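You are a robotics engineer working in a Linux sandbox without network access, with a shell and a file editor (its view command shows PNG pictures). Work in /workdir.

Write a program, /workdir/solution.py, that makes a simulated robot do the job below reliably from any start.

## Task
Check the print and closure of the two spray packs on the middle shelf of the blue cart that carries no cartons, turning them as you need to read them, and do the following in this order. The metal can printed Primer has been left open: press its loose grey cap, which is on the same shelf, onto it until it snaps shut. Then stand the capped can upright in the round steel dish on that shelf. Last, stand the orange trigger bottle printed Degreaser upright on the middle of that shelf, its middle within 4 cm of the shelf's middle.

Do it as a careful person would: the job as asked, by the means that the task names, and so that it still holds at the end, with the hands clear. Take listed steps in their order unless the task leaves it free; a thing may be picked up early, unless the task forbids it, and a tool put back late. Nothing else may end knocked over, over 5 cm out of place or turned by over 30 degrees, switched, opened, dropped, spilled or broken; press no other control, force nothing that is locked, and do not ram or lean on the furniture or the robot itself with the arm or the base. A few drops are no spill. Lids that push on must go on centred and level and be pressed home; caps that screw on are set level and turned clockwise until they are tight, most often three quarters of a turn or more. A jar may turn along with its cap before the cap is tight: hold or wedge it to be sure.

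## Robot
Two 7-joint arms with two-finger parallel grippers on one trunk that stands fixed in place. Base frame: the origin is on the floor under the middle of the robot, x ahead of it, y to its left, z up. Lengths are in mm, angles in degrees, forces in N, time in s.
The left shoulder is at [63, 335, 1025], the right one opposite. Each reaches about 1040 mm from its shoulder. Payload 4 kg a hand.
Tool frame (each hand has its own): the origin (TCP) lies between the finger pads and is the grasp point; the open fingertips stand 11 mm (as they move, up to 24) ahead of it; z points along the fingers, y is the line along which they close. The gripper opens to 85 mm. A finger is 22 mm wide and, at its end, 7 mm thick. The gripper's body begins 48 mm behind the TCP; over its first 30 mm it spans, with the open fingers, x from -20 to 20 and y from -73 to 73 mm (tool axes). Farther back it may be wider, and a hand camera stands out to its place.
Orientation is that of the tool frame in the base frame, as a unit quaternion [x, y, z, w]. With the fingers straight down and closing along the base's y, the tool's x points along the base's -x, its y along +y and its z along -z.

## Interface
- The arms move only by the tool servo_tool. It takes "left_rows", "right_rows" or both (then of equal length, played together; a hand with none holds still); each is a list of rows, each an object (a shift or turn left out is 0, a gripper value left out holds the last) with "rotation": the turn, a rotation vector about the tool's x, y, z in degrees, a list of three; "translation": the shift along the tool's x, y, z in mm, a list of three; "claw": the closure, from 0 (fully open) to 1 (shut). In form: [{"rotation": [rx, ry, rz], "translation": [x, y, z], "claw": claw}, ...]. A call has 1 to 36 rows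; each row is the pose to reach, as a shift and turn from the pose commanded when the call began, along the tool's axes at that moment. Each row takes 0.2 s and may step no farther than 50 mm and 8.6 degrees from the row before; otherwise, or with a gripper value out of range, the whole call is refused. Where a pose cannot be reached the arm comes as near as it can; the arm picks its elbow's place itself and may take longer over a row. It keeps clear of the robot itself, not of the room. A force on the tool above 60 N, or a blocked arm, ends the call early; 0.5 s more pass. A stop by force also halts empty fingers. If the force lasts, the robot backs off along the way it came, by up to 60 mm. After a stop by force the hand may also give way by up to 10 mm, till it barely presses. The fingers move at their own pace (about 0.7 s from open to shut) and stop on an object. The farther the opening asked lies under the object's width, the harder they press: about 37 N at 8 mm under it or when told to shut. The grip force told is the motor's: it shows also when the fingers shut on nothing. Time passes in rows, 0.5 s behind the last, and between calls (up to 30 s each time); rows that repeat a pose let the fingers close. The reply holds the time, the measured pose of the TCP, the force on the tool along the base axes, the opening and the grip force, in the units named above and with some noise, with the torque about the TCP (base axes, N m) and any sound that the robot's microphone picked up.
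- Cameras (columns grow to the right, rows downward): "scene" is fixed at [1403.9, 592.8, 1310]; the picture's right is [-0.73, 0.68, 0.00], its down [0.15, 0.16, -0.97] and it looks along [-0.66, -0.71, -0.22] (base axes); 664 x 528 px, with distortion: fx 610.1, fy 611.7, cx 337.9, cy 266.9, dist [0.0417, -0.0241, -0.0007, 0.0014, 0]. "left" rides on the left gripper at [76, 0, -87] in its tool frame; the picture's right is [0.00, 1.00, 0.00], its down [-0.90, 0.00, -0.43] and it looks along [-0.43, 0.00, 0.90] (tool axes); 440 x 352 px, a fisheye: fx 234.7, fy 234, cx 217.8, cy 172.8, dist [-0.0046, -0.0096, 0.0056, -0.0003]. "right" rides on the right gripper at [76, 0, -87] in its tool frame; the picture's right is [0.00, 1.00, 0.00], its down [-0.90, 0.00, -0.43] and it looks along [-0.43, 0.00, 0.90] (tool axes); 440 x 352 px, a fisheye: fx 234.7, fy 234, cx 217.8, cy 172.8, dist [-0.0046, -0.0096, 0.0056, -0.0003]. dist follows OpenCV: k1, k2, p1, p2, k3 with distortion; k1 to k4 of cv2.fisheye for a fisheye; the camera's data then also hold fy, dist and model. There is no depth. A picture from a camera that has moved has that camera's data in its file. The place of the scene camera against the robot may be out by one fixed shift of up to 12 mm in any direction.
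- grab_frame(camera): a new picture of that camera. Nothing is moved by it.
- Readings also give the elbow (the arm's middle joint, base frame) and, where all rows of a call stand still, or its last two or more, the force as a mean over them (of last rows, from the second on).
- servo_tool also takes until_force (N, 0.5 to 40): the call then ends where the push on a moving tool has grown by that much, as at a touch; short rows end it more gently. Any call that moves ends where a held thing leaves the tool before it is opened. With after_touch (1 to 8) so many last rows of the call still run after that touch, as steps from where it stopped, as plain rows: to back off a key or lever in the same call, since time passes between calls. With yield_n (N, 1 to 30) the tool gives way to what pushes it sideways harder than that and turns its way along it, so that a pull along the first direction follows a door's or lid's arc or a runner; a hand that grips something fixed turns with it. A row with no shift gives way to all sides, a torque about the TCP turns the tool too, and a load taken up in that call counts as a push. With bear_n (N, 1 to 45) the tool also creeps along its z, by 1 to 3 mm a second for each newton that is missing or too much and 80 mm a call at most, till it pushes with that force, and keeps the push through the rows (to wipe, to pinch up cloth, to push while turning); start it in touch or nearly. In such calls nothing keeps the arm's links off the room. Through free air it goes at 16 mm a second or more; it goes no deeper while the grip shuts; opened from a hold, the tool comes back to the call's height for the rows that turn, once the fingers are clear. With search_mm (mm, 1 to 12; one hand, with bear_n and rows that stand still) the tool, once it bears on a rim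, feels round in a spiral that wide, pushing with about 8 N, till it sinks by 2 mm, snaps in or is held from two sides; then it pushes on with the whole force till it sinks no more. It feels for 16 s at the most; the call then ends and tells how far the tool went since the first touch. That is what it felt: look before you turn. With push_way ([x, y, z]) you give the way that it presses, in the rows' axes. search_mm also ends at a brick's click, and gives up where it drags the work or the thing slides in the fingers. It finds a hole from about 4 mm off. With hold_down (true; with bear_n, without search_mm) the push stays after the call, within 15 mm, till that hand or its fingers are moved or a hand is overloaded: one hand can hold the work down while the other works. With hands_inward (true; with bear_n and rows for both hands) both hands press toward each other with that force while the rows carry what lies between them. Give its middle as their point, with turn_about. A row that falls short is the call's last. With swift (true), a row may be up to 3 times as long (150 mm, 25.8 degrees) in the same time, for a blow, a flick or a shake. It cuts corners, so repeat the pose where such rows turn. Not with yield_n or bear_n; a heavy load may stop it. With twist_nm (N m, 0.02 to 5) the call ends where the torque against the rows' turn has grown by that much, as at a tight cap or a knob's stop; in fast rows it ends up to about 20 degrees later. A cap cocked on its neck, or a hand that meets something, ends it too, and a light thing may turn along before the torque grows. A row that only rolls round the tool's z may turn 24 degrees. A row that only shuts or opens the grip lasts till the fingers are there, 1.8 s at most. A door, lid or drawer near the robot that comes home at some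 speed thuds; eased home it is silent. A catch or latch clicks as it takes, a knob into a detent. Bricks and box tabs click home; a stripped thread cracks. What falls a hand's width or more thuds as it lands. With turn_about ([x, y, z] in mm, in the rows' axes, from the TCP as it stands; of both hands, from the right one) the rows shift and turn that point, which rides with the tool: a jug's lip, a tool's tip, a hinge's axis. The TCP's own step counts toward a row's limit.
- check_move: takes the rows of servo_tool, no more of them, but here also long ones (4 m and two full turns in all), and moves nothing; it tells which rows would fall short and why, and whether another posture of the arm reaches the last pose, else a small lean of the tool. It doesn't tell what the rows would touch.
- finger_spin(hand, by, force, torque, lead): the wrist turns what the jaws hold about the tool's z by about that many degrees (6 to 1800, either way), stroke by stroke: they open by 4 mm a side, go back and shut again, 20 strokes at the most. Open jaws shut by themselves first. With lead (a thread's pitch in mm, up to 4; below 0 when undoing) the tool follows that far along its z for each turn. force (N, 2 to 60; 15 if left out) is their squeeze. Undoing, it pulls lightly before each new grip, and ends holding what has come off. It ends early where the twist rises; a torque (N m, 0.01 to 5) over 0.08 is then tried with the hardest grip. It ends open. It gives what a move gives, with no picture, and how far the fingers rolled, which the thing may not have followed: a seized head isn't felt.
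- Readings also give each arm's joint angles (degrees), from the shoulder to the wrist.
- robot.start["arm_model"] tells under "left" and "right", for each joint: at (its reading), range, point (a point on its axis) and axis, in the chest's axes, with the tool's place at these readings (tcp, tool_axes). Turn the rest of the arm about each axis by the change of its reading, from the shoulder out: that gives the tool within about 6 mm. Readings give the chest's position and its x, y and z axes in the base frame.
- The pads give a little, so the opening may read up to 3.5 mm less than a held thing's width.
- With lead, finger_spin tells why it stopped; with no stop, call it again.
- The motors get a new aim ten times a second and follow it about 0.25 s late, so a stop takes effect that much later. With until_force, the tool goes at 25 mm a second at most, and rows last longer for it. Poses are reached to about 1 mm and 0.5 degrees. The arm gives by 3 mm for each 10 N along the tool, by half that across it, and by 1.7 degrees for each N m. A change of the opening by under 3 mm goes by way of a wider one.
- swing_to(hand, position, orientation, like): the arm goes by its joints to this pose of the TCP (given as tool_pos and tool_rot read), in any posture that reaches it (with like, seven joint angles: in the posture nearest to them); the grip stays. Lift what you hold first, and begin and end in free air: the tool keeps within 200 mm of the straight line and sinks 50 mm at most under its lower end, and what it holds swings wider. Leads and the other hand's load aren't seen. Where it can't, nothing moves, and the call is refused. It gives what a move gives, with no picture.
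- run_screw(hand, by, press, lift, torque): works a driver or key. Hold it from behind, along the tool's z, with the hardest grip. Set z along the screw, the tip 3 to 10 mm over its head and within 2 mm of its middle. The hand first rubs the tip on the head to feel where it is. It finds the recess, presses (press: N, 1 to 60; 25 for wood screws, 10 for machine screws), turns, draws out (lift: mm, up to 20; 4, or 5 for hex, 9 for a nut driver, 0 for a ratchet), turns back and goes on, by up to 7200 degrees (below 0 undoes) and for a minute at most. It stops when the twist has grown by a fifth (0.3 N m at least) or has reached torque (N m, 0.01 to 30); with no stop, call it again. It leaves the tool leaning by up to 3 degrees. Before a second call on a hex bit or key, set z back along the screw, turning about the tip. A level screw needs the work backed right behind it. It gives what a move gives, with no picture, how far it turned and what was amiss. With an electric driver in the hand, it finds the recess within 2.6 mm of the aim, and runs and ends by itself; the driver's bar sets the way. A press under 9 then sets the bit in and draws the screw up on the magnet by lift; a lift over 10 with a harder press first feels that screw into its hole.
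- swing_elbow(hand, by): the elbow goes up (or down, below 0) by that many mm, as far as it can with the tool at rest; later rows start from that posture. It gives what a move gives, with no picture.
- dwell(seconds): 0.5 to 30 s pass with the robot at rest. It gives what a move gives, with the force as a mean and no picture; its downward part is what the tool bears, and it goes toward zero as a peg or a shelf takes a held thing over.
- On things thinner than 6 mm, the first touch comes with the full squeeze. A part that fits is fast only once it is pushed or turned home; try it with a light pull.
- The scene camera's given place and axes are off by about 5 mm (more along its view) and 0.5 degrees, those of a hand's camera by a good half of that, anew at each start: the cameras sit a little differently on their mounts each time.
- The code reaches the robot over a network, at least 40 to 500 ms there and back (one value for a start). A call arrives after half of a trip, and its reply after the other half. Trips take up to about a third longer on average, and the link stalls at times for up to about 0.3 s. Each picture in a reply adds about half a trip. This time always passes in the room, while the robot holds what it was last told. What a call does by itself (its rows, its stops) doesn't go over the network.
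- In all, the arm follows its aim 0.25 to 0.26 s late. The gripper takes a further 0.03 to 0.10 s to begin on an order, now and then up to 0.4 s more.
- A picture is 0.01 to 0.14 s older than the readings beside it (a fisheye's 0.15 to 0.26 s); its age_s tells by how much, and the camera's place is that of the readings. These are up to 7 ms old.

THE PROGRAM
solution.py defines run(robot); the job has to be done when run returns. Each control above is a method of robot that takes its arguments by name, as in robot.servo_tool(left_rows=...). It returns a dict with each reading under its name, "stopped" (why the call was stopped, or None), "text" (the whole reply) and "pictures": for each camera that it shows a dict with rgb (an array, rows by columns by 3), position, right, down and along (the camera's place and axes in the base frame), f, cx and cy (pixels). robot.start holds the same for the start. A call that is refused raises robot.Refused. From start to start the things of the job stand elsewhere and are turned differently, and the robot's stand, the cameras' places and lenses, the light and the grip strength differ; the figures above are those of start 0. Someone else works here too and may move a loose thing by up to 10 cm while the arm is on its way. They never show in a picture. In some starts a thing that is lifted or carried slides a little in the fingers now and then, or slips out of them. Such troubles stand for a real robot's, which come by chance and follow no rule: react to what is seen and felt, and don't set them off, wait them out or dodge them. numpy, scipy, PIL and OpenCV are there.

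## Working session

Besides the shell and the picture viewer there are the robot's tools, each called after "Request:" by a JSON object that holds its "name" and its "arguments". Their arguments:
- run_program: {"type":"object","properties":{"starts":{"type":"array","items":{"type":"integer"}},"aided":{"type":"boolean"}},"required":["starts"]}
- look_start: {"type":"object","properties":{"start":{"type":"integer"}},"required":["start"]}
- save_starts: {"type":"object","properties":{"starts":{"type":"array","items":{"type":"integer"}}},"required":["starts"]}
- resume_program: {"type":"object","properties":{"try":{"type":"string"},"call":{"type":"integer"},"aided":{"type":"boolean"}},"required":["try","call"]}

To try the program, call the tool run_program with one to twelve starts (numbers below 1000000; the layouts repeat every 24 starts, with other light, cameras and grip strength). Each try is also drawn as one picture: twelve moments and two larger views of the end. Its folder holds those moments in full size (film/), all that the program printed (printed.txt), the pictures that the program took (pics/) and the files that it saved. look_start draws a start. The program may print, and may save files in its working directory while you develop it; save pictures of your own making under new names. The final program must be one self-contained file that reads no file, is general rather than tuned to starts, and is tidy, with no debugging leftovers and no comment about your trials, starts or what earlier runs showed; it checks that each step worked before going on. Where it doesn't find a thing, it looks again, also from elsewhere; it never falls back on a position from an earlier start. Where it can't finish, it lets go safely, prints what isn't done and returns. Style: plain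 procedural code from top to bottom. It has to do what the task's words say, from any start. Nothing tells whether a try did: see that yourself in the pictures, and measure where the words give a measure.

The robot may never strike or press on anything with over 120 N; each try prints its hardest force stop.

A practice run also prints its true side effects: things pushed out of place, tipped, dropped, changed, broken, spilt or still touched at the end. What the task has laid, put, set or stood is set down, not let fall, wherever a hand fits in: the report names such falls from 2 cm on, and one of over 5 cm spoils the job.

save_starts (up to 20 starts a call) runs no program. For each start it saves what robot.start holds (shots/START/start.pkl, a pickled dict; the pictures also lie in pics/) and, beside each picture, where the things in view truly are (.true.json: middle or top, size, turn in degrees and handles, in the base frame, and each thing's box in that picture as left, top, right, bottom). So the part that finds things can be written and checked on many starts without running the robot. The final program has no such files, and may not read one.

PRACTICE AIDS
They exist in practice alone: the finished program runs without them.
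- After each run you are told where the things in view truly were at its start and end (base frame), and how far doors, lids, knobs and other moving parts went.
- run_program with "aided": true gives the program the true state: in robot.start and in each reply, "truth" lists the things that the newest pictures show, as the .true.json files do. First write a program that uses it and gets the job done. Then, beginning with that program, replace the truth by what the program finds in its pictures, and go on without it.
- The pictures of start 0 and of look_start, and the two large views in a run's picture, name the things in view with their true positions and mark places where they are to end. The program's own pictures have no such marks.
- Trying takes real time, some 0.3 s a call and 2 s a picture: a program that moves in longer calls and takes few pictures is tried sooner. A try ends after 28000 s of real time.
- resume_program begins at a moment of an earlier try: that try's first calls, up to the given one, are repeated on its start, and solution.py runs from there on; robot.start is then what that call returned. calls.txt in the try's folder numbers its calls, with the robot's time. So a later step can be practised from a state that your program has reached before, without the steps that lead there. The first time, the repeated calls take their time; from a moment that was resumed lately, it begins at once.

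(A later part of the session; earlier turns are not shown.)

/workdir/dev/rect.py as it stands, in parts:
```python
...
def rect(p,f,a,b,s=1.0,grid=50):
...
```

View /workdir/pics/v.png

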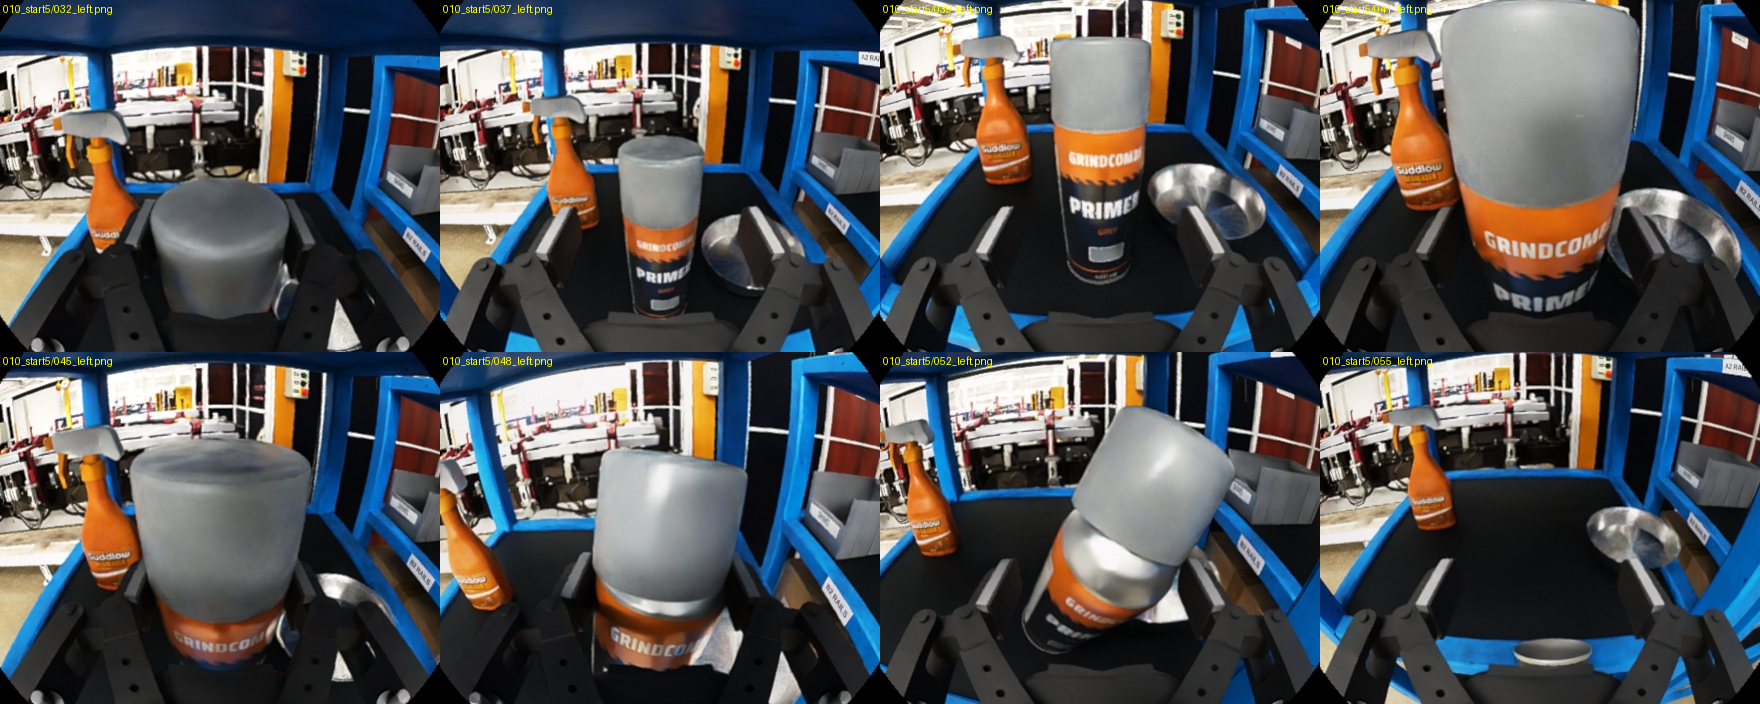

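```bash
cd /workdir; ls; ls dev runs shots | head -120
```

```text
dev
pics
runs
shots
solution.py
start0
dev:
base.py
e1.py
e2.py
e3.py
e4.py
e5.py
e6.py
e7.py
g1.py
g2.py
k1.py
lib.py
mont.py
rect.py
show.sh

runs:
003_start0
004_start6
005_start6
006_start6
007_start6
008_start1
009_start1
010_start10
010_start13
010_start15
010_start17
010_start18
010_start2
010_start3
010_start4
010_start5
010_start7
010_start8
010_start9

shots:
0
1
10
11
12
13
14
15
16
17
18
19
2
20
21
22
23
3
4
5
6
7
8
9
```

```bash
cd /workdir; cat dev/base.py; cat dev/e6.py; cat dev/lib.py; cat dev/rect.py; cat dev/mont.py; cat dev/show.sh
```

```text
import numpy as np, pickle
from scipy.spatial.transform import Rotation as Rot
S={}; np.set_printoptions(suppress=True,linewidth=200)
def note(r):
    for k,v in r.items():
        if k.startswith(('left','right','clock')): S[k]=v
    return r
def pose(h): return np.array(S[h+'_tool_pos'],float),Rot.from_quat(S[h+'_tool_rot']).as_matrix()
def aim(yaw,pitch,roll=0):
    R0=np.array([[0,0,1],[0,-1,0],[1,0,0]],float)
    return (Rot.from_euler('ZYX',[yaw,pitch,roll],degrees=True).as_matrix())@R0
def move(robot,h,p,R,claw=None,step=30,**kw):
    p0,R0=pose(h); d=R0.T@(np.array(p)-p0); w=Rot.from_matrix(R0.T@R).as_rotvec(degrees=True)
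    n=int(max(1,np.ceil(np.linalg.norm(d)/step),np.ceil(np.linalg.norm(w)/7))); n=min(n,36)
    rows=[dict(translation=list(d*k/n),rotation=list(w*k/n)) for k in range(1,n+1)]
    if claw is not None:
        for r in rows: r['claw']=claw
    return note(robot.servo_tool(**{h+'_rows':rows},**kw))
def brief(r,h):
    print(round(r['clock'],1),r['stopped'],{k[len(h)+1:]:v for k,v in r.items() if k.startswith(h)},list(r.get('pictures',{})))
LIM=np.array([175,126,175,145,175,117,175.])
def ik(h,p,R,sw):
    s=1 if h=='left' else -1
    S0=np.array([60,335*s,1025.]); L1,L2,L3=420.8,314.4,309.5
    W=np.array(p)-L3*R[:,2]; d=np.linalg.norm(W-S0); n=(W-S0)/d
    a=(L1**2-L2**2+d*d)/(2*d)
    if a>=L1: return None
    up=np.array([0,0,1.])-n*n[2]; up/=np.linalg.norm(up); side=np.cross(up,n)*s
    E=S0+a*n+np.sqrt(L1**2-a*a)*(np.cos(np.radians(sw))*up+np.sin(np.radians(sw))*side)
    u=(E-S0)/L1; f=(W-E)/L2
    A=np.arctan2(u[1],u[0]); q2=np.arccos(u[2])
    if abs(A)>np.pi/2: A-=np.sign(A)*np.pi; q2=-q2
    M=Rot.from_euler('ZY',[A,q2]).as_matrix(); g=M.T@f
    q3=np.arctan2(g[1],g[0]); q4=np.arccos(g[2]); M=M@Rot.from_euler('ZY',[q3,q4]).as_matrix()
    a5,q6,a7=Rot.from_matrix(M.T@R@np.diag([-1,-1,1.])).as_euler('ZYZ')
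    wr=lambda x:(x+np.pi)%(2*np.pi)-np.pi
    a5,q6,a7=wr(a5+np.pi),-q6,wr(a7+np.pi)
    return np.degrees([-s*A,q2,s*q3,q4,s*a5,q6,s*a7]),E
def cartf(c,yaw=-10):
    M=Rot.from_euler('z',yaw,degrees=True).as_matrix(); o=np.array([c[0],c[1],0.])
    return (lambda *X: M@np.array(X,float)+o),(lambda P: M.T@(np.array(P)-o))
def T(tr,n):
    for t in tr:
        if t['name']==n: return np.array(t.get('centre',t.get('top')))
def say(tag,r,h,C):
    p,R=pose(h)
    print(tag,'t%.0f'%r['clock'],'stop:',r['stopped'],'uvz',C(p).round(1),'pitch %.1f'%np.degrees(-np.arcsin(R[2,2])),'F',r[h+'_force'],'T',r[h+'_wrist_torque'],'open',r[h+'_opening'],r[h+'_grip_force'],'q',np.round(r[h+'_joint angles']),'E',np.round(r[h+'_elbow']),{k:v for k,v in r.items() if not k.startswith(('left_','right_','chest','clock','text','stopped','truth','pictures')) and 'joints allow' not in k})
CMD={}
def move(robot,h,p,R,claw=None,step=30,hold=0,**kw):
    p0,R0=CMD.get(h) or pose(h); d=R0.T@(np.array(p)-p0); w=Rot.from_matrix(R0.T@R).as_rotvec(degrees=True)
    n=int(max(1,np.ceil(np.linalg.norm(d)/step),np.ceil(np.linalg.norm(w)/7))); n=min(n,36-hold)
    rows=[dict(translation=list(d*min(k,n)/n),rotation=list(w*min(k,n)/n)) for k in range(1,n+1+hold)]
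    if claw is not None:
        for r in rows: r['claw']=claw
    r=note(robot.servo_tool(**{h+'_rows':rows},**kw))
    CMD[h]=None if (r['stopped'] or 'bear_n' in kw or any('out of reach' in k for k in r)) else (np.array(p,float),R)
    if r['stopped']: r['stopped']=r['stopped'].replace('the commanded pose now lies on the row\'s line, as far along as the tool got','')[:200]
    return r
def things(r,C):
    print('    ',[(t['name'],C(t['centre']).round(1).tolist(),t.get('tilt'),t.get('foot_top_z')) for t in r['truth'] if t['name'] in('lid','spray can','degreaser bottle')])
from scipy.spatial.transform import Rotation as Rot
def fk(m,q):
    R=np.eye(3); t=np.zeros(3)
    for j in range(7):
        p=np.array(m['point'][j]); a=np.array(m['axis'][j]); a/=np.linalg.norm(a)
        Rj=Rot.from_rotvec(a*np.radians(q[j]-m['at'][j])).as_matrix()
        t=R@(p-Rj@p)+t; R=R@Rj
    return R@np.array(m['tcp'])+t+[0,0,1025],R@np.array(m['tool_axes']).T
def run(robot):
    note(robot.start); shots=[]
    c=T(robot.start['truth'],'left blue cart middle shelf')
    W,C=cartf(c); h='left' if c[1]>-150 else 'right'; o='right' if h=='left' else 'left'
    K={}
    def upd(r):
        for t in r['truth']:
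            if t['name'] in ('lid','spray can','degreaser bottle','dish'):
                p=C(t.get('centre',t.get('top'))); old=K.get(t['name'])
                if old is None or np.linalg.norm(p-old[0])>3 or abs(t.get('tilt',0)-old[1])>2:
                    print('      ',t['name'],p.round(0),'tilt',t.get('tilt'),'yaw',t['yaw'],'rel',(p-C(pose(h)[0])).round(0)); K[t['name']]=(p,t.get('tilt',0))
                else: K[t['name']]=(p,t.get('tilt',0))
    def go(tag,u,v,z,pitch,yaw=0,**kw):
        r=move(robot,h,W(u,v,z),aim(-10+yaw,pitch),**kw); say(tag,r,h,C); upd(r); return r
    def pic(c=h):
        g=robot.grab_frame(camera=c); shots.append(g); upd(g); return g
    def at(n): return K[n][0]
    def here(): return C(pose(h)[0])
    def approach(n,back,z0,z1,pitch,dv=0,**kw):
        for k in range(3):
            u,v,_=at(n); go('pre '+n,u-back,v+dv,z0,pitch,**kw); pic()
            if np.hypot(*(at(n)-[u,v,0])[:2])>5: continue
            go('at '+n,u-3,v+dv,z1,pitch,step=15); pic()
            if np.hypot(*(at(n)-[u,v,0])[:2])<5: return u,v+dv
            go('back '+n,u-back,v+dv,z0,pitch)
    try:
        q=np.array(S[o+'_joint angles']); q[0]=-55; p,R=fk(robot.start['arm_model'][o],q)
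        note(robot.swing_to(hand=o,position=list(p),orientation=list(Rot.from_matrix(R).as_quat()),like=list(q)))
        R=aim(-10,25); p=W(-330,0,1045); q,E=ik(h,p,R,20)
        r=note(robot.swing_to(hand=h,position=list(p),orientation=list(Rot.from_matrix(R).as_quat()),like=list(q))); say('swing',r,h,C); pic()
        cu,cv=approach('lid',70,965,925,24)
        go('grip',cu-3,cv,925,24,claw=1)
        go('lift',cu-3,cv,931,24)
        go('front',-185,cv,931,24,step=10); pic()
        go('down',-185,cv,918,24,until_force=2,step=1.5)
        go('open',*here(),24,claw=0); pic()
        cu,cv,_=at('lid')
        go('level',cu-4,cv,921,0); pic()
        go('grip',cu-4,cv,921,0,claw=1)
        go('lift',cu-4,cv,945,0,step=10); pic()
        go('lift',cu-4,cv,1102,-5,step=20); pic()
        au,av,_=at('spray can'); d=at('lid')-here()
        go('over',au-d[0],av-d[1],1094-d[2],-5,step=15); pic()
        go('level',au-d[0],av-d[1],1078-d[2],0,step=5)
        go('touch',au-d[0],av-d[1],1050,0,until_force=3,step=2)
        r=note(robot.servo_tool(**{h+'_rows':[{}]*10},bear_n=20,push_way=[-1,0,0])); CMD[h]=None; say('bear',r,h,C); pic()
        go('unload',*(here()+[0,0,17]),0); CMD[h]=None
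        go('open',*here(),0,claw=0); CMD[h]=None
        go('back',au-80,av,1065,0); pic()
        cu,cv=approach('spray can',75,995,990,5)
        go('grip',cu-3,cv,990,5,claw=1)
        go('lift',cu-3,cv,1042,5,step=10,hold=3); pic()
        du,dv,_=at('dish'); d=at('spray can')-here()
        go('carry',du-d[0],dv-d[1],1042,5,step=15); pic()
        go('down',du-d[0],dv-d[1],990,5,step=3,until_force=3)
        go('open',*here(),5,claw=0)
        go('back',du-90,dv,1015,5); pic()
        go('out',-270,-50,1040,10); pic()
        cu,cv=approach('degreaser bottle',85,1037,1037,4,dv=-7,claw=0.51)
        go('grip',cu-3,cv,1037,4,claw=1); pic()
        go('lift',cu-3,cv,1049,4,step=5,hold=3); pic()
        go('carry',-3,-6,1049,4,step=15); pic()
        go('down',-3,-6,1020,4,step=2,until_force=3)
        go('open',*here(),4,claw=0.52)
        go('back',*(here()-[90,0,0]),4); pic()
        go('out',-330,0,1045,25,claw=0); pic()
    finally:
        pickle.dump(shots,open('shots.pkl','wb'))
import numpy as np, cv2, json, pickle
from scipy.spatial.transform import Rotation as Rot
def axes(p): return np.array([p['right'],p['down'],p['along']],float)
def project(p,X):
    X=np.asarray(X,float); c=(X-np.asarray(p['position']))@axes(p).T
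    d=np.asarray(p['dist'],float)
    if p['model']=='fisheye':
        r=np.hypot(c[...,0],c[...,1])+1e-9; t=np.arctan2(r,c[...,2]); t2=t*t
        s=t*(1+t2*(d[0]+t2*(d[1]+t2*(d[2]+t2*d[3]))))/r
        x,y=c[...,0]*s,c[...,1]*s
    else:
        a,b=c[...,0]/c[...,2],c[...,1]/c[...,2]; r2=a*a+b*b; k=1+r2*(d[0]+r2*(d[1]+r2*d[4]))
        x=a*k+2*d[2]*a*b+d[3]*(r2+2*a*a); y=b*k+d[2]*(r2+2*b*b)+2*d[3]*a*b
    return np.stack([p['f']*x+p['cx'],p['fy']*y+p['cy']],-1)
def rays(p,uv):
    uv=np.asarray(uv,float); sh=uv.shape[:-1]
    K=np.array([[p['f'],0,p['cx']],[0,p['fy'],p['cy']],[0,0,1]]); d=np.asarray(p['dist'],float)
    if p['model']=='fisheye':
        x=(uv[...,0]-p['cx'])/p['f']; y=(uv[...,1]-p['cy'])/p['fy']; r=np.hypot(x,y)+1e-9; t=r.copy()
        for _ in range(8):
            t2=t*t; t=r/(1+t2*(d[0]+t2*(d[1]+t2*(d[2]+t2*d[3]))))
        c=np.stack([x/r*np.sin(t),y/r*np.sin(t),np.cos(t)],-1)
    else:
        n=cv2.undistortPoints(uv.reshape(-1,1,2),K,d).reshape(sh+(2,))
        c=np.concatenate([n,np.ones(sh+(1,))],-1); c/=np.linalg.norm(c,axis=-1,keepdims=True)
    return c@axes(p)
def start(i): return pickle.load(open(f'/workdir/shots/{i}/start.pkl','rb'))
def truth(i):
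    T={}
    for c in ('scene','left','right'):
        for t in json.load(open(f'/workdir/shots/{i}/pics/000_{c}.true.json'))['things']: T[t['name']]=t
    return T
def fk(m,q):
    R=np.eye(3); t=np.zeros(3); pts=[]; ax=[]
    for j in range(7):
        p=np.array(m['point'][j]); a=np.array(m['axis'][j]); a/=np.linalg.norm(a)
        pts.append(R@p+t); ax.append(R@a)
        Rj=Rot.from_rotvec(a*np.radians(q[j]-m['at'][j])).as_matrix()
        t=R@(p-Rj@p)+t; R=R@Rj
    return R@np.array(m['tcp'])+t,R@np.array(m['tool_axes']).T,np.array(pts),np.array(ax)
from lib import *
def cart_frame(c,yaw=-10):
    R=Rot.from_euler('z',yaw,degrees=True).as_matrix(); return lambda X: np.asarray(X)@R.T+[c[0],c[1],0]
def rect(p,f,a,b,s=1.0,grid=50):
    A,B=np.meshgrid(np.arange(a[0],a[1],np.sign(a[1]-a[0])/s),np.arange(b[0],b[1],np.sign(b[1]-b[0])/s))
    uv=project(p,f(A,B)).astype(np.float32)
    im=cv2.remap(p['rgb'],uv[...,0],uv[...,1],cv2.INTER_CUBIC)[...,::-1].copy()
    for x in range(int(np.ceil(min(a)/grid))*grid,int(max(a)),grid):
        i=int(abs(x-a[0])*s); im[::3,i:i+1]=(0,255,255); cv2.putText(im,str(x),(i+2,10),0,.35,(0,0,255))
    for y in range(int(np.ceil(min(b)/grid))*grid,int(max(b)),grid):
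        i=int(abs(y-b[0])*s); im[i:i+1,::3]=(0,255,255); cv2.putText(im,str(y),(2,i-2),0,.35,(0,0,255))
    return im
if __name__=='__main__':
    sh=pickle.load(open('../runs/003_start0/shots.pkl','rb')); P=[g['pictures']['left'] for g in sh]
    W=cart_frame((884,-42))
    ims=[rect(P[k],lambda A,B:W(np.stack([A*0-260,A,B],-1)),(320,-320),(1280,820),1.3) for k in (1,2,4,6)]
    cv2.imwrite('../pics/v.png',np.vstack([np.hstack(ims[:2]),np.hstack(ims[2:])]))
import sys,glob
from PIL import Image, ImageDraw
def mont(files,out,cols=3,scale=1.0,crop=None):
    ims=[Image.open(f).convert('RGB') for f in files]
    if crop: ims=[i.crop(crop) for i in ims]
    w,h=int(ims[0].width*scale),int(ims[0].height*scale)
    M=Image.new('RGB',(w*cols,h*((len(ims)+cols-1)//cols)))
    for j,(im,f) in enumerate(zip(ims,files)):
        im=im.resize((w,h),Image.BICUBIC); ImageDraw.Draw(im).text((3,3),'/'.join(f.split('/')[-3:]).replace('pics/',''),fill=(255,255,0))
        M.paste(im,((j%cols)*w,(j//cols)*h))
    M.save(out)
if __name__=='__main__':
    mont(sys.argv[3:],'/workdir/pics/v.png',int(sys.argv[1]),float(sys.argv[2]))
sed -e 's/ q \[.*E \[[^]]*\]//' -e 's/([a-z]* hand): the force.*asked;//' -e 's/stop: None //' -e 's/ T \[[^]]*\]//' -e 's/ {}//' $1/printed.txt | cut -c1-${2:-200}
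```

View /workdir/start0/pics/000_scene.png

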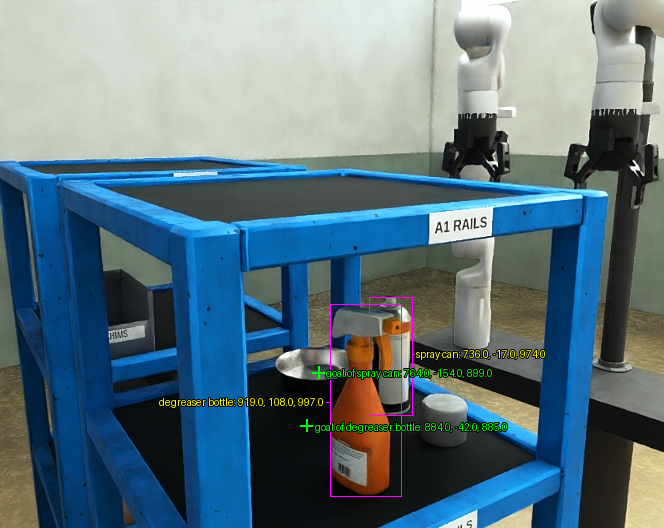

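```bash
cd /workdir; python3 dev/mont.py 4 0.62 $(for i in $(seq 0 11); do echo shots/$i/pics/000_scene.png; done); cp pics/v.png pics/s0.png; python3 dev/mont.py 4 0.62 $(for i in $(seq 12 23); do echo shots/$i/pics/000_scene.png; done); cp pics/v.png pics/s1.png; cat shots/0/pics/000_scene.true.json | head -c 5000
```

```text
{"time_s": 0.0, "things": [{"name": "spray can", "centre": [736.0, -17.0, 974.0], "size": [66.0, 66.0, 179.0], "yaw": -90.0, "tilt": 0, "foot_top_z": [885.0, 1063.0], "box": [369, 297, 412, 415]}, {"name": "dish", "top": [764.0, -154.0, 899.0], "size": [94.0, 94.0], "yaw": -90.0}, {"name": "degreaser bottle", "centre": [919.0, 108.0, 997.0], "size": [99.0, 52.0, 225.0], "yaw": -90.0, "tilt": 0, "foot_top_z": [885.0, 1110.0], "box": [330, 304, 401, 496]}, {"name": "left blue cart middle shelf", "top": [884.0, -42.0, 885.0], "size": [440.0, 400.0], "yaw": -100.0}]}
```

View /workdir/pics/s0.png

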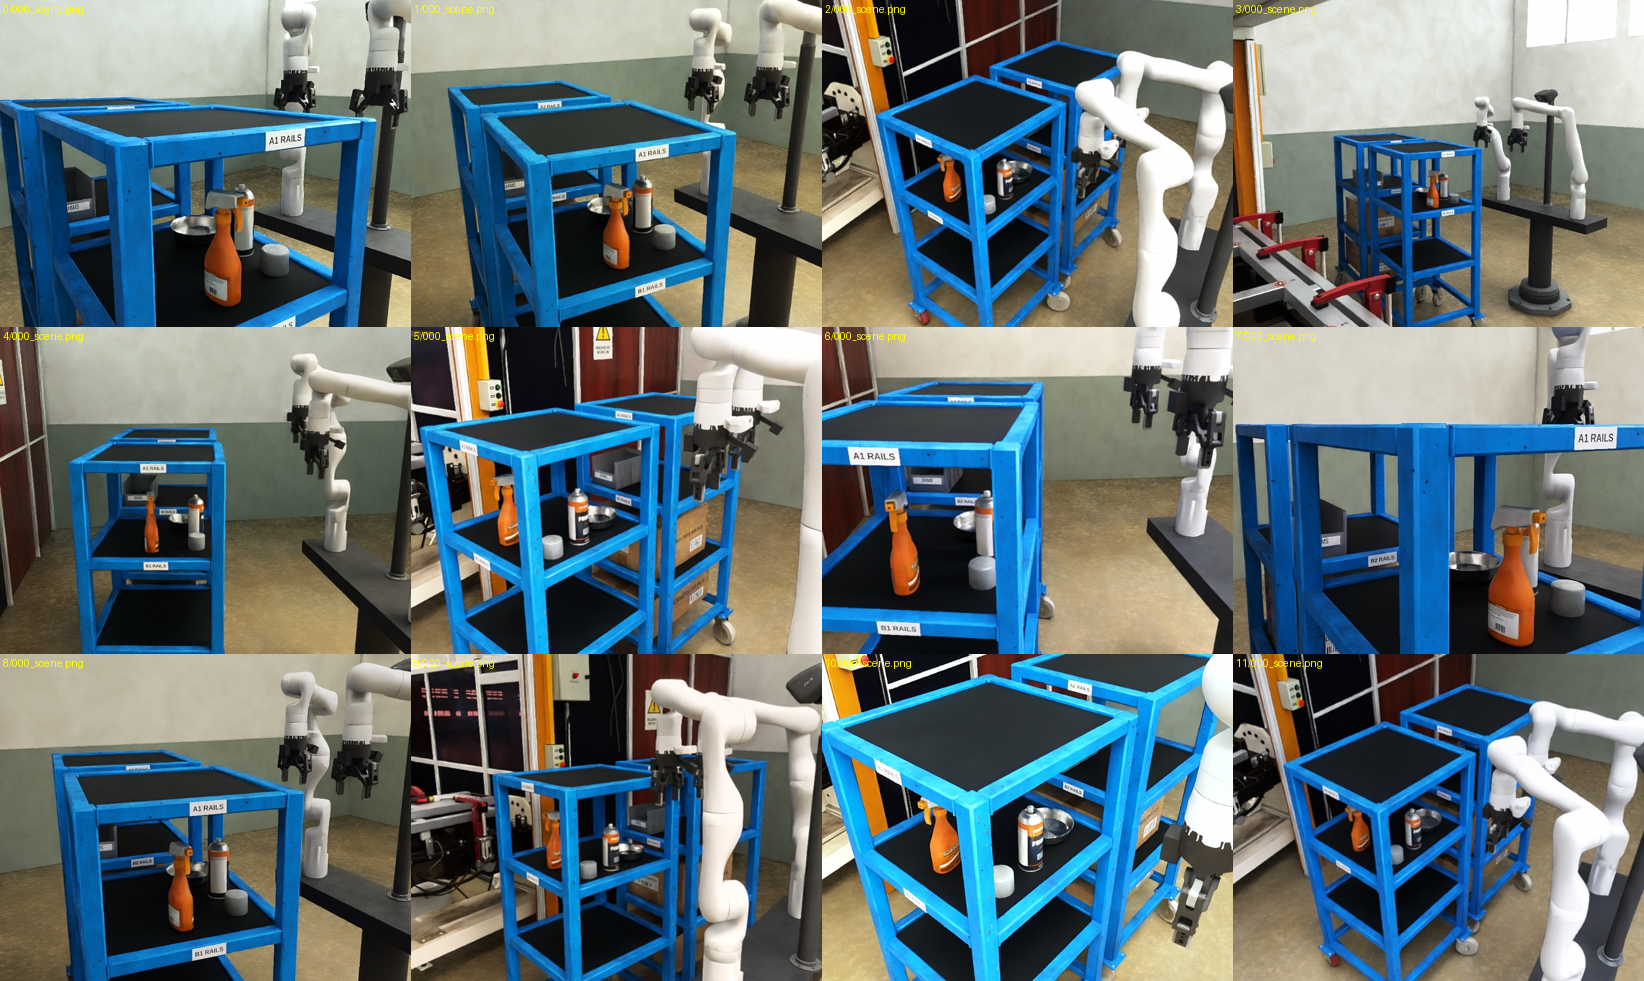

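View /workdir/pics/s1.png

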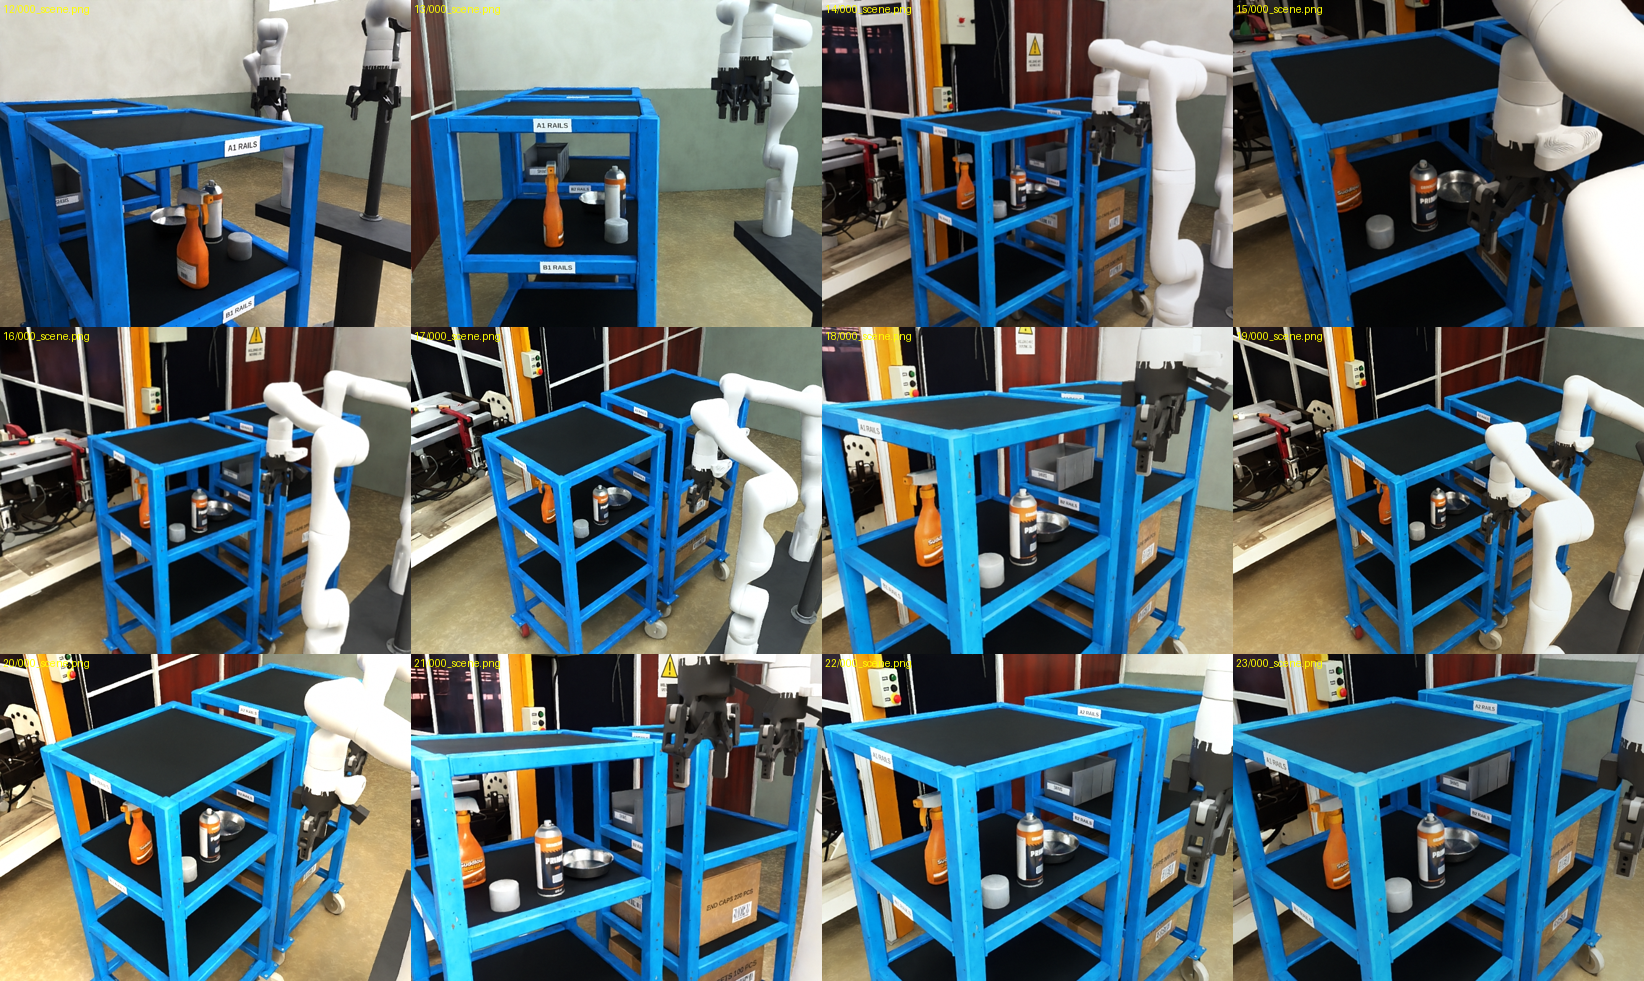

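```bash
cd /workdir/dev; cat > v1.py <<'E'
import pickle,sys,cv2,numpy as np
def sheet(ims,cols,out='/workdir/pics/v.png'):
    h,w=ims[0].shape[:2]; ims=ims+[np.zeros_like(ims[0])]*(-len(ims)%cols)
    cv2.imwrite(out,np.vstack([np.hstack(ims[i:i+cols]) for i in range(0,len(ims),cols)]))
if __name__=='__main__':
    sh=pickle.load(open(sys.argv[1]+'/shots.pkl','rb')); ims=[]
    for k,g in enumerate(sh):
        for c,p in g['pictures'].items():
            im=p['rgb'][...,::-1].copy(); cv2.putText(im,str(k),(3,15),0,.5,(0,255,255)); ims.append(im)
    sheet(ims[:20],4); print(len(ims), {k:v for k,v in p.items() if k!='rgb'}, g['truth'])
E
python3 v1.py ../runs/010_start7
```

```text
24 {'position': array([ 443.5,   22.8, 1150.2]), 'right': array([-0.1752, -0.9846, -0.0017]), 'down': array([-0.7605,  0.1365, -0.6347]), 'along': array([ 0.6252, -0.1099, -0.7727]), 'f': 234.7, 'cx': 217.8, 'cy': 172.8, 'fy': 234.0, 'dist': array([-0.0046, -0.0096,  0.0056, -0.0003]), 'model': 'fisheye', 'age_s': 0.194} [{'name': 'spray can', 'centre': [694.0, -154.0, 988.0], 'size': [66.0, 66.0, 179.0], 'yaw': -90.0, 'tilt': 0, 'foot_top_z': [899.0, 1077.0]}, {'name': 'dish', 'top': [694.0, -154.0, 899.0], 'size': [94.0, 94.0], 'yaw': -90.0}, {'name': 'degreaser bottle', 'centre': [816.0, -42.0, 997.0], 'size': [99.0, 52.0, 225.0], 'yaw': -91.0, 'tilt': 0, 'foot_top_z': [885.0, 1110.0]}, {'name': 'left blue cart middle shelf', 'top': [814.0, -42.0, 885.0], 'size': [440.0, 400.0], 'yaw': -100.0}, {'name': 'lid', 'centre': [694.0, -154.0, 1072.0], 'size': [66.0, 66.0, 51.0], 'yaw': -88.0, 'tilt': 0, 'foot_top_z': [1046.0, 1097.0]}, {'name': 'steel parts dish', 'centre': [694.0, -154.0, 906.0], 'size': [150.0, 146.0, 42.0], 'yaw': -90.0, 'tilt': 0, 'foot_top_z': [885.0, 927.0]}, {'name': 'degreaser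 bottle trigger', 'centre': [816.0, -11.0, 1065.0], 'handles': [[816.0, -4.0, 1060.0]], 'moves': 'turns', 'axis': [-1.0, 0.01, 0.0], 'pivot': [816.0, -15.0, 1088.0], 'now': -0.0, 'shut_open': [0.0, 20.0]}, {'name': 'left blue cart', 'centre': [814.0, -42.0, 702.0], 'size': [600.0, 570.0, 1076.0], 'yaw': -100.0, 'tilt': 0, 'foot_top_z': [164.0, 1240.0], 'handles': [[576.0, -2.0, 1222.0]]}]
```

View /workdir/pics/v.png

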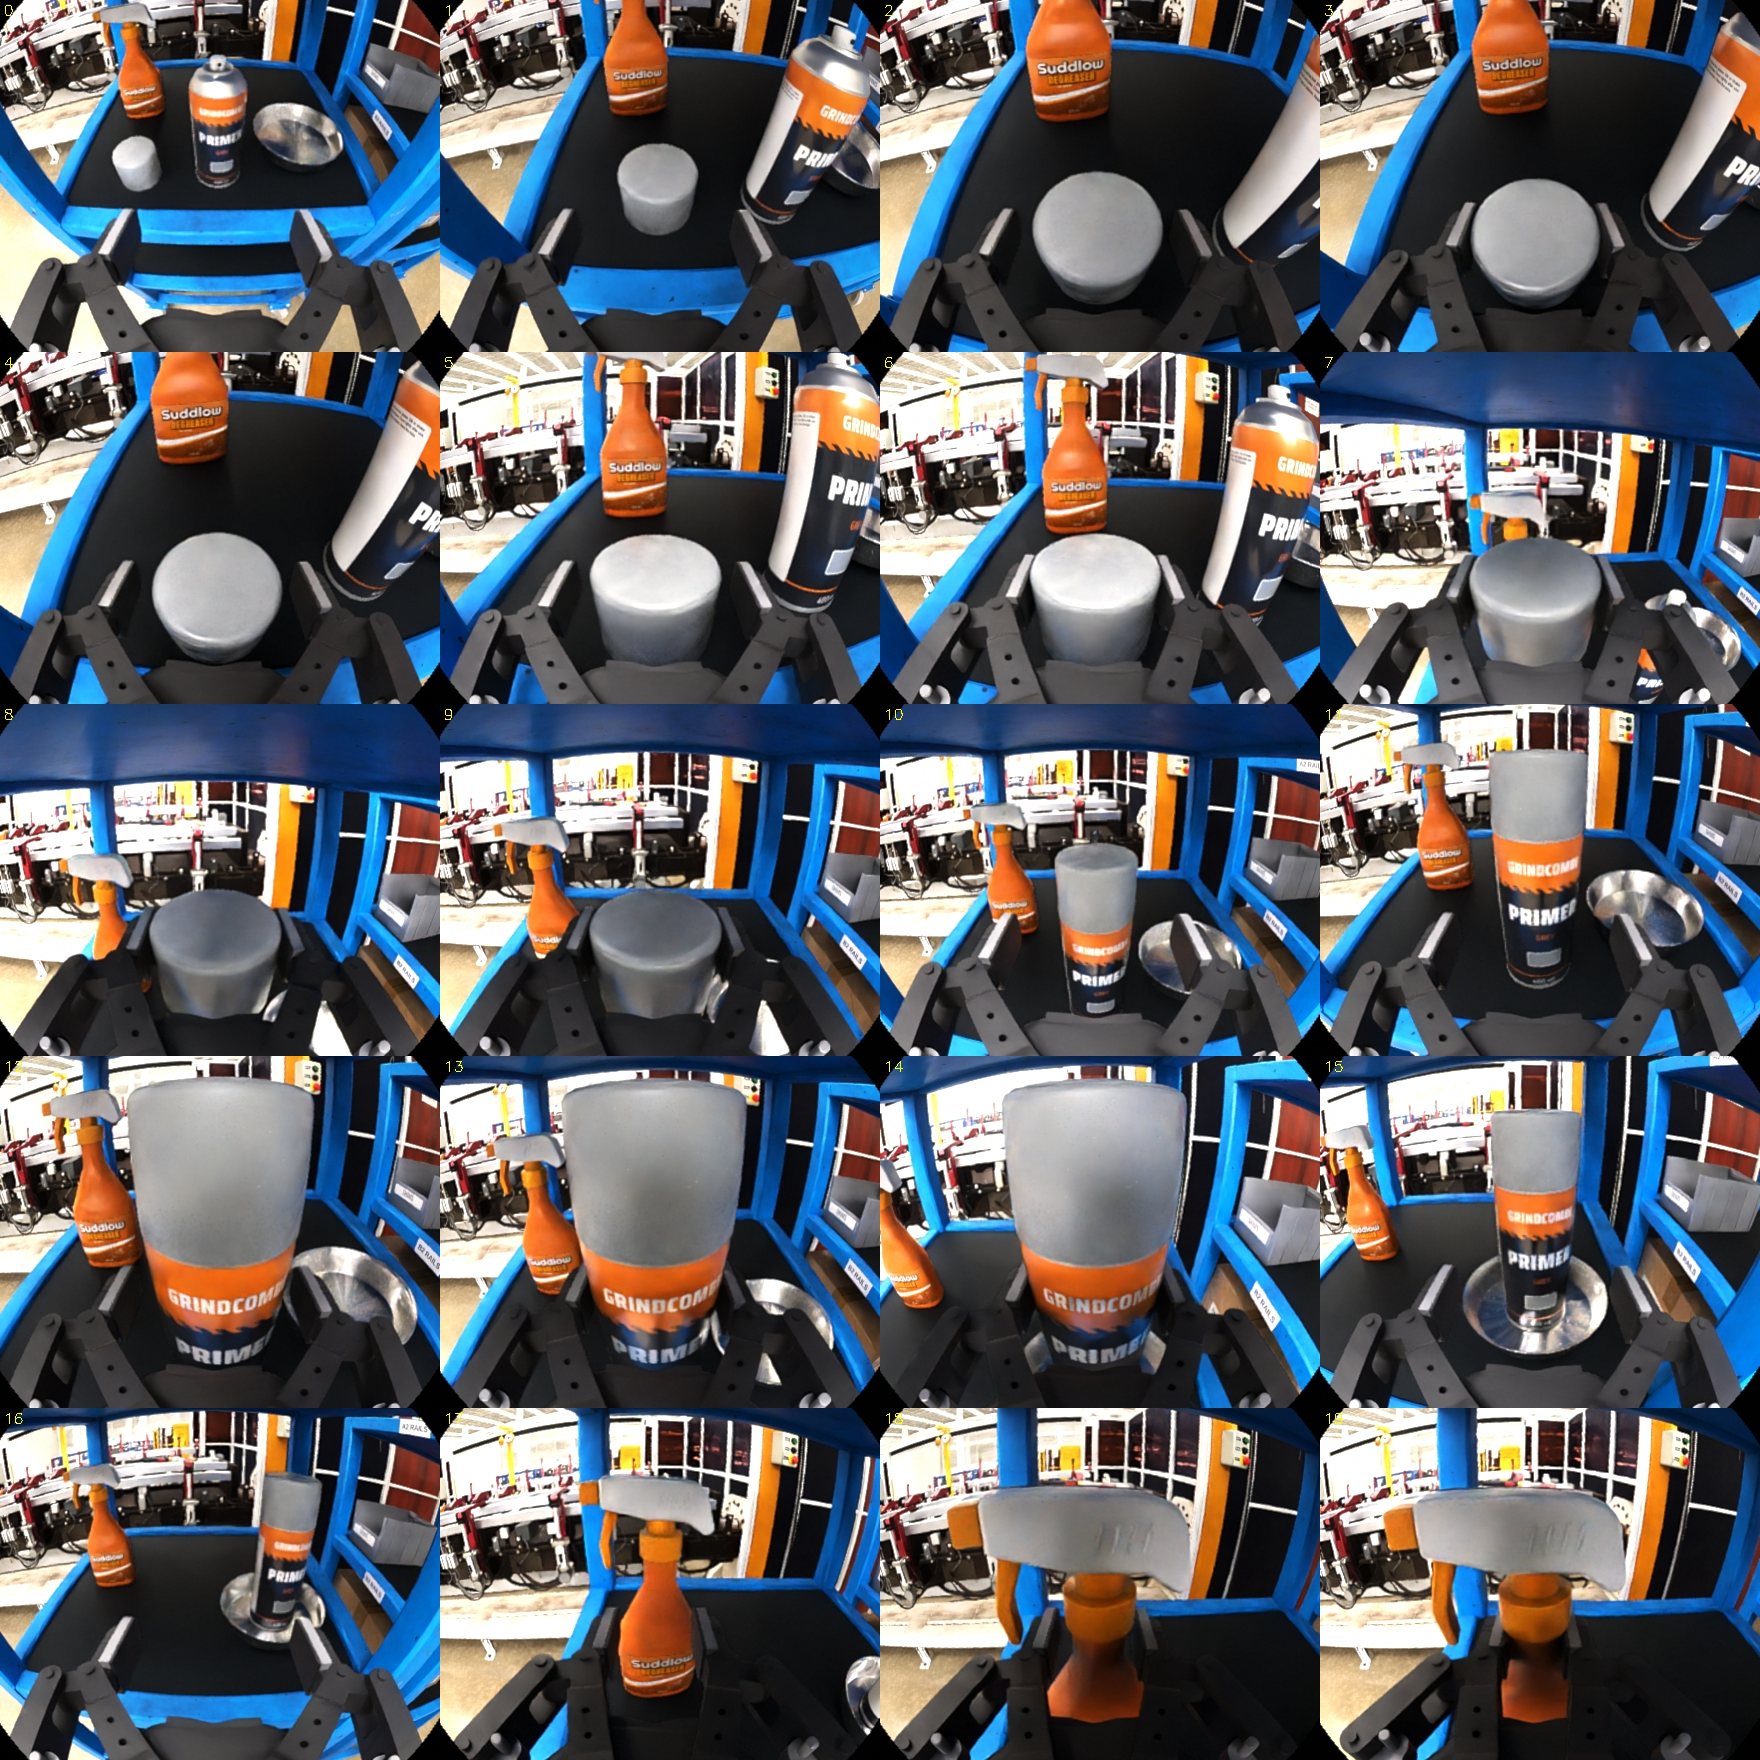

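```bash
cd /workdir/dev; cat > v2.py <<'E'
from rect import *
def T(g,n):
    for t in g['truth']:
        if t['name']==n: return t
def plane(p,c,d=None):
    c=np.array([c[0],c[1],0.]); 
    if d is None: d=c-p['position']; d[2]=0; d/=np.linalg.norm(d)
    r=np.array([d[1],-d[0],0])
    return lambda A,B: c+A[...,None]*r+(B[...,None]+885)*np.array([0,0,1.])
ims=[]
for run,k in (('010_start7',17),('010_start3',17),('010_start7',18)):
    g=pickle.load(open(f'../runs/{run}/shots.pkl','rb'))[k]; p=list(g['pictures'].values())[0]; t=T(g,'degreaser bottle'); c=np.array(t['centre'])-[0,7,0]
    ims.append(rect(p,plane(p,c,np.array([1.,0,0])),(-70,60),(240,-20),3.5,10)); print(t)
g=pickle.load(open(f'../runs/010_start7/shots.pkl','rb'))[11]; p=list(g['pictures'].values())[0]
ims.append(rect(p,plane(p,T(g,'spray can')['centre']),(-50,50),(240,-20),3.5,10))
cv2.imwrite('../pics/v.png',np.hstack(ims))
E
python3 v2.py
```

```text
{'name': 'degreaser bottle', 'centre': [849.0, 108.0, 997.0], 'size': [99.0, 52.0, 225.0], 'yaw': -90.0, 'tilt': 0, 'foot_top_z': [885.0, 1110.0]}
{'name': 'degreaser bottle', 'centre': [970.0, -75.0, 997.0], 'size': [99.0, 52.0, 225.0], 'yaw': -90.0, 'tilt': 0, 'foot_top_z': [885.0, 1110.0]}
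{'name': 'degreaser bottle', 'centre': [849.0, 108.0, 997.0], 'size': [99.0, 52.0, 225.0], 'yaw': -90.0, 'tilt': 0, 'foot_top_z': [885.0, 1110.0]}
```

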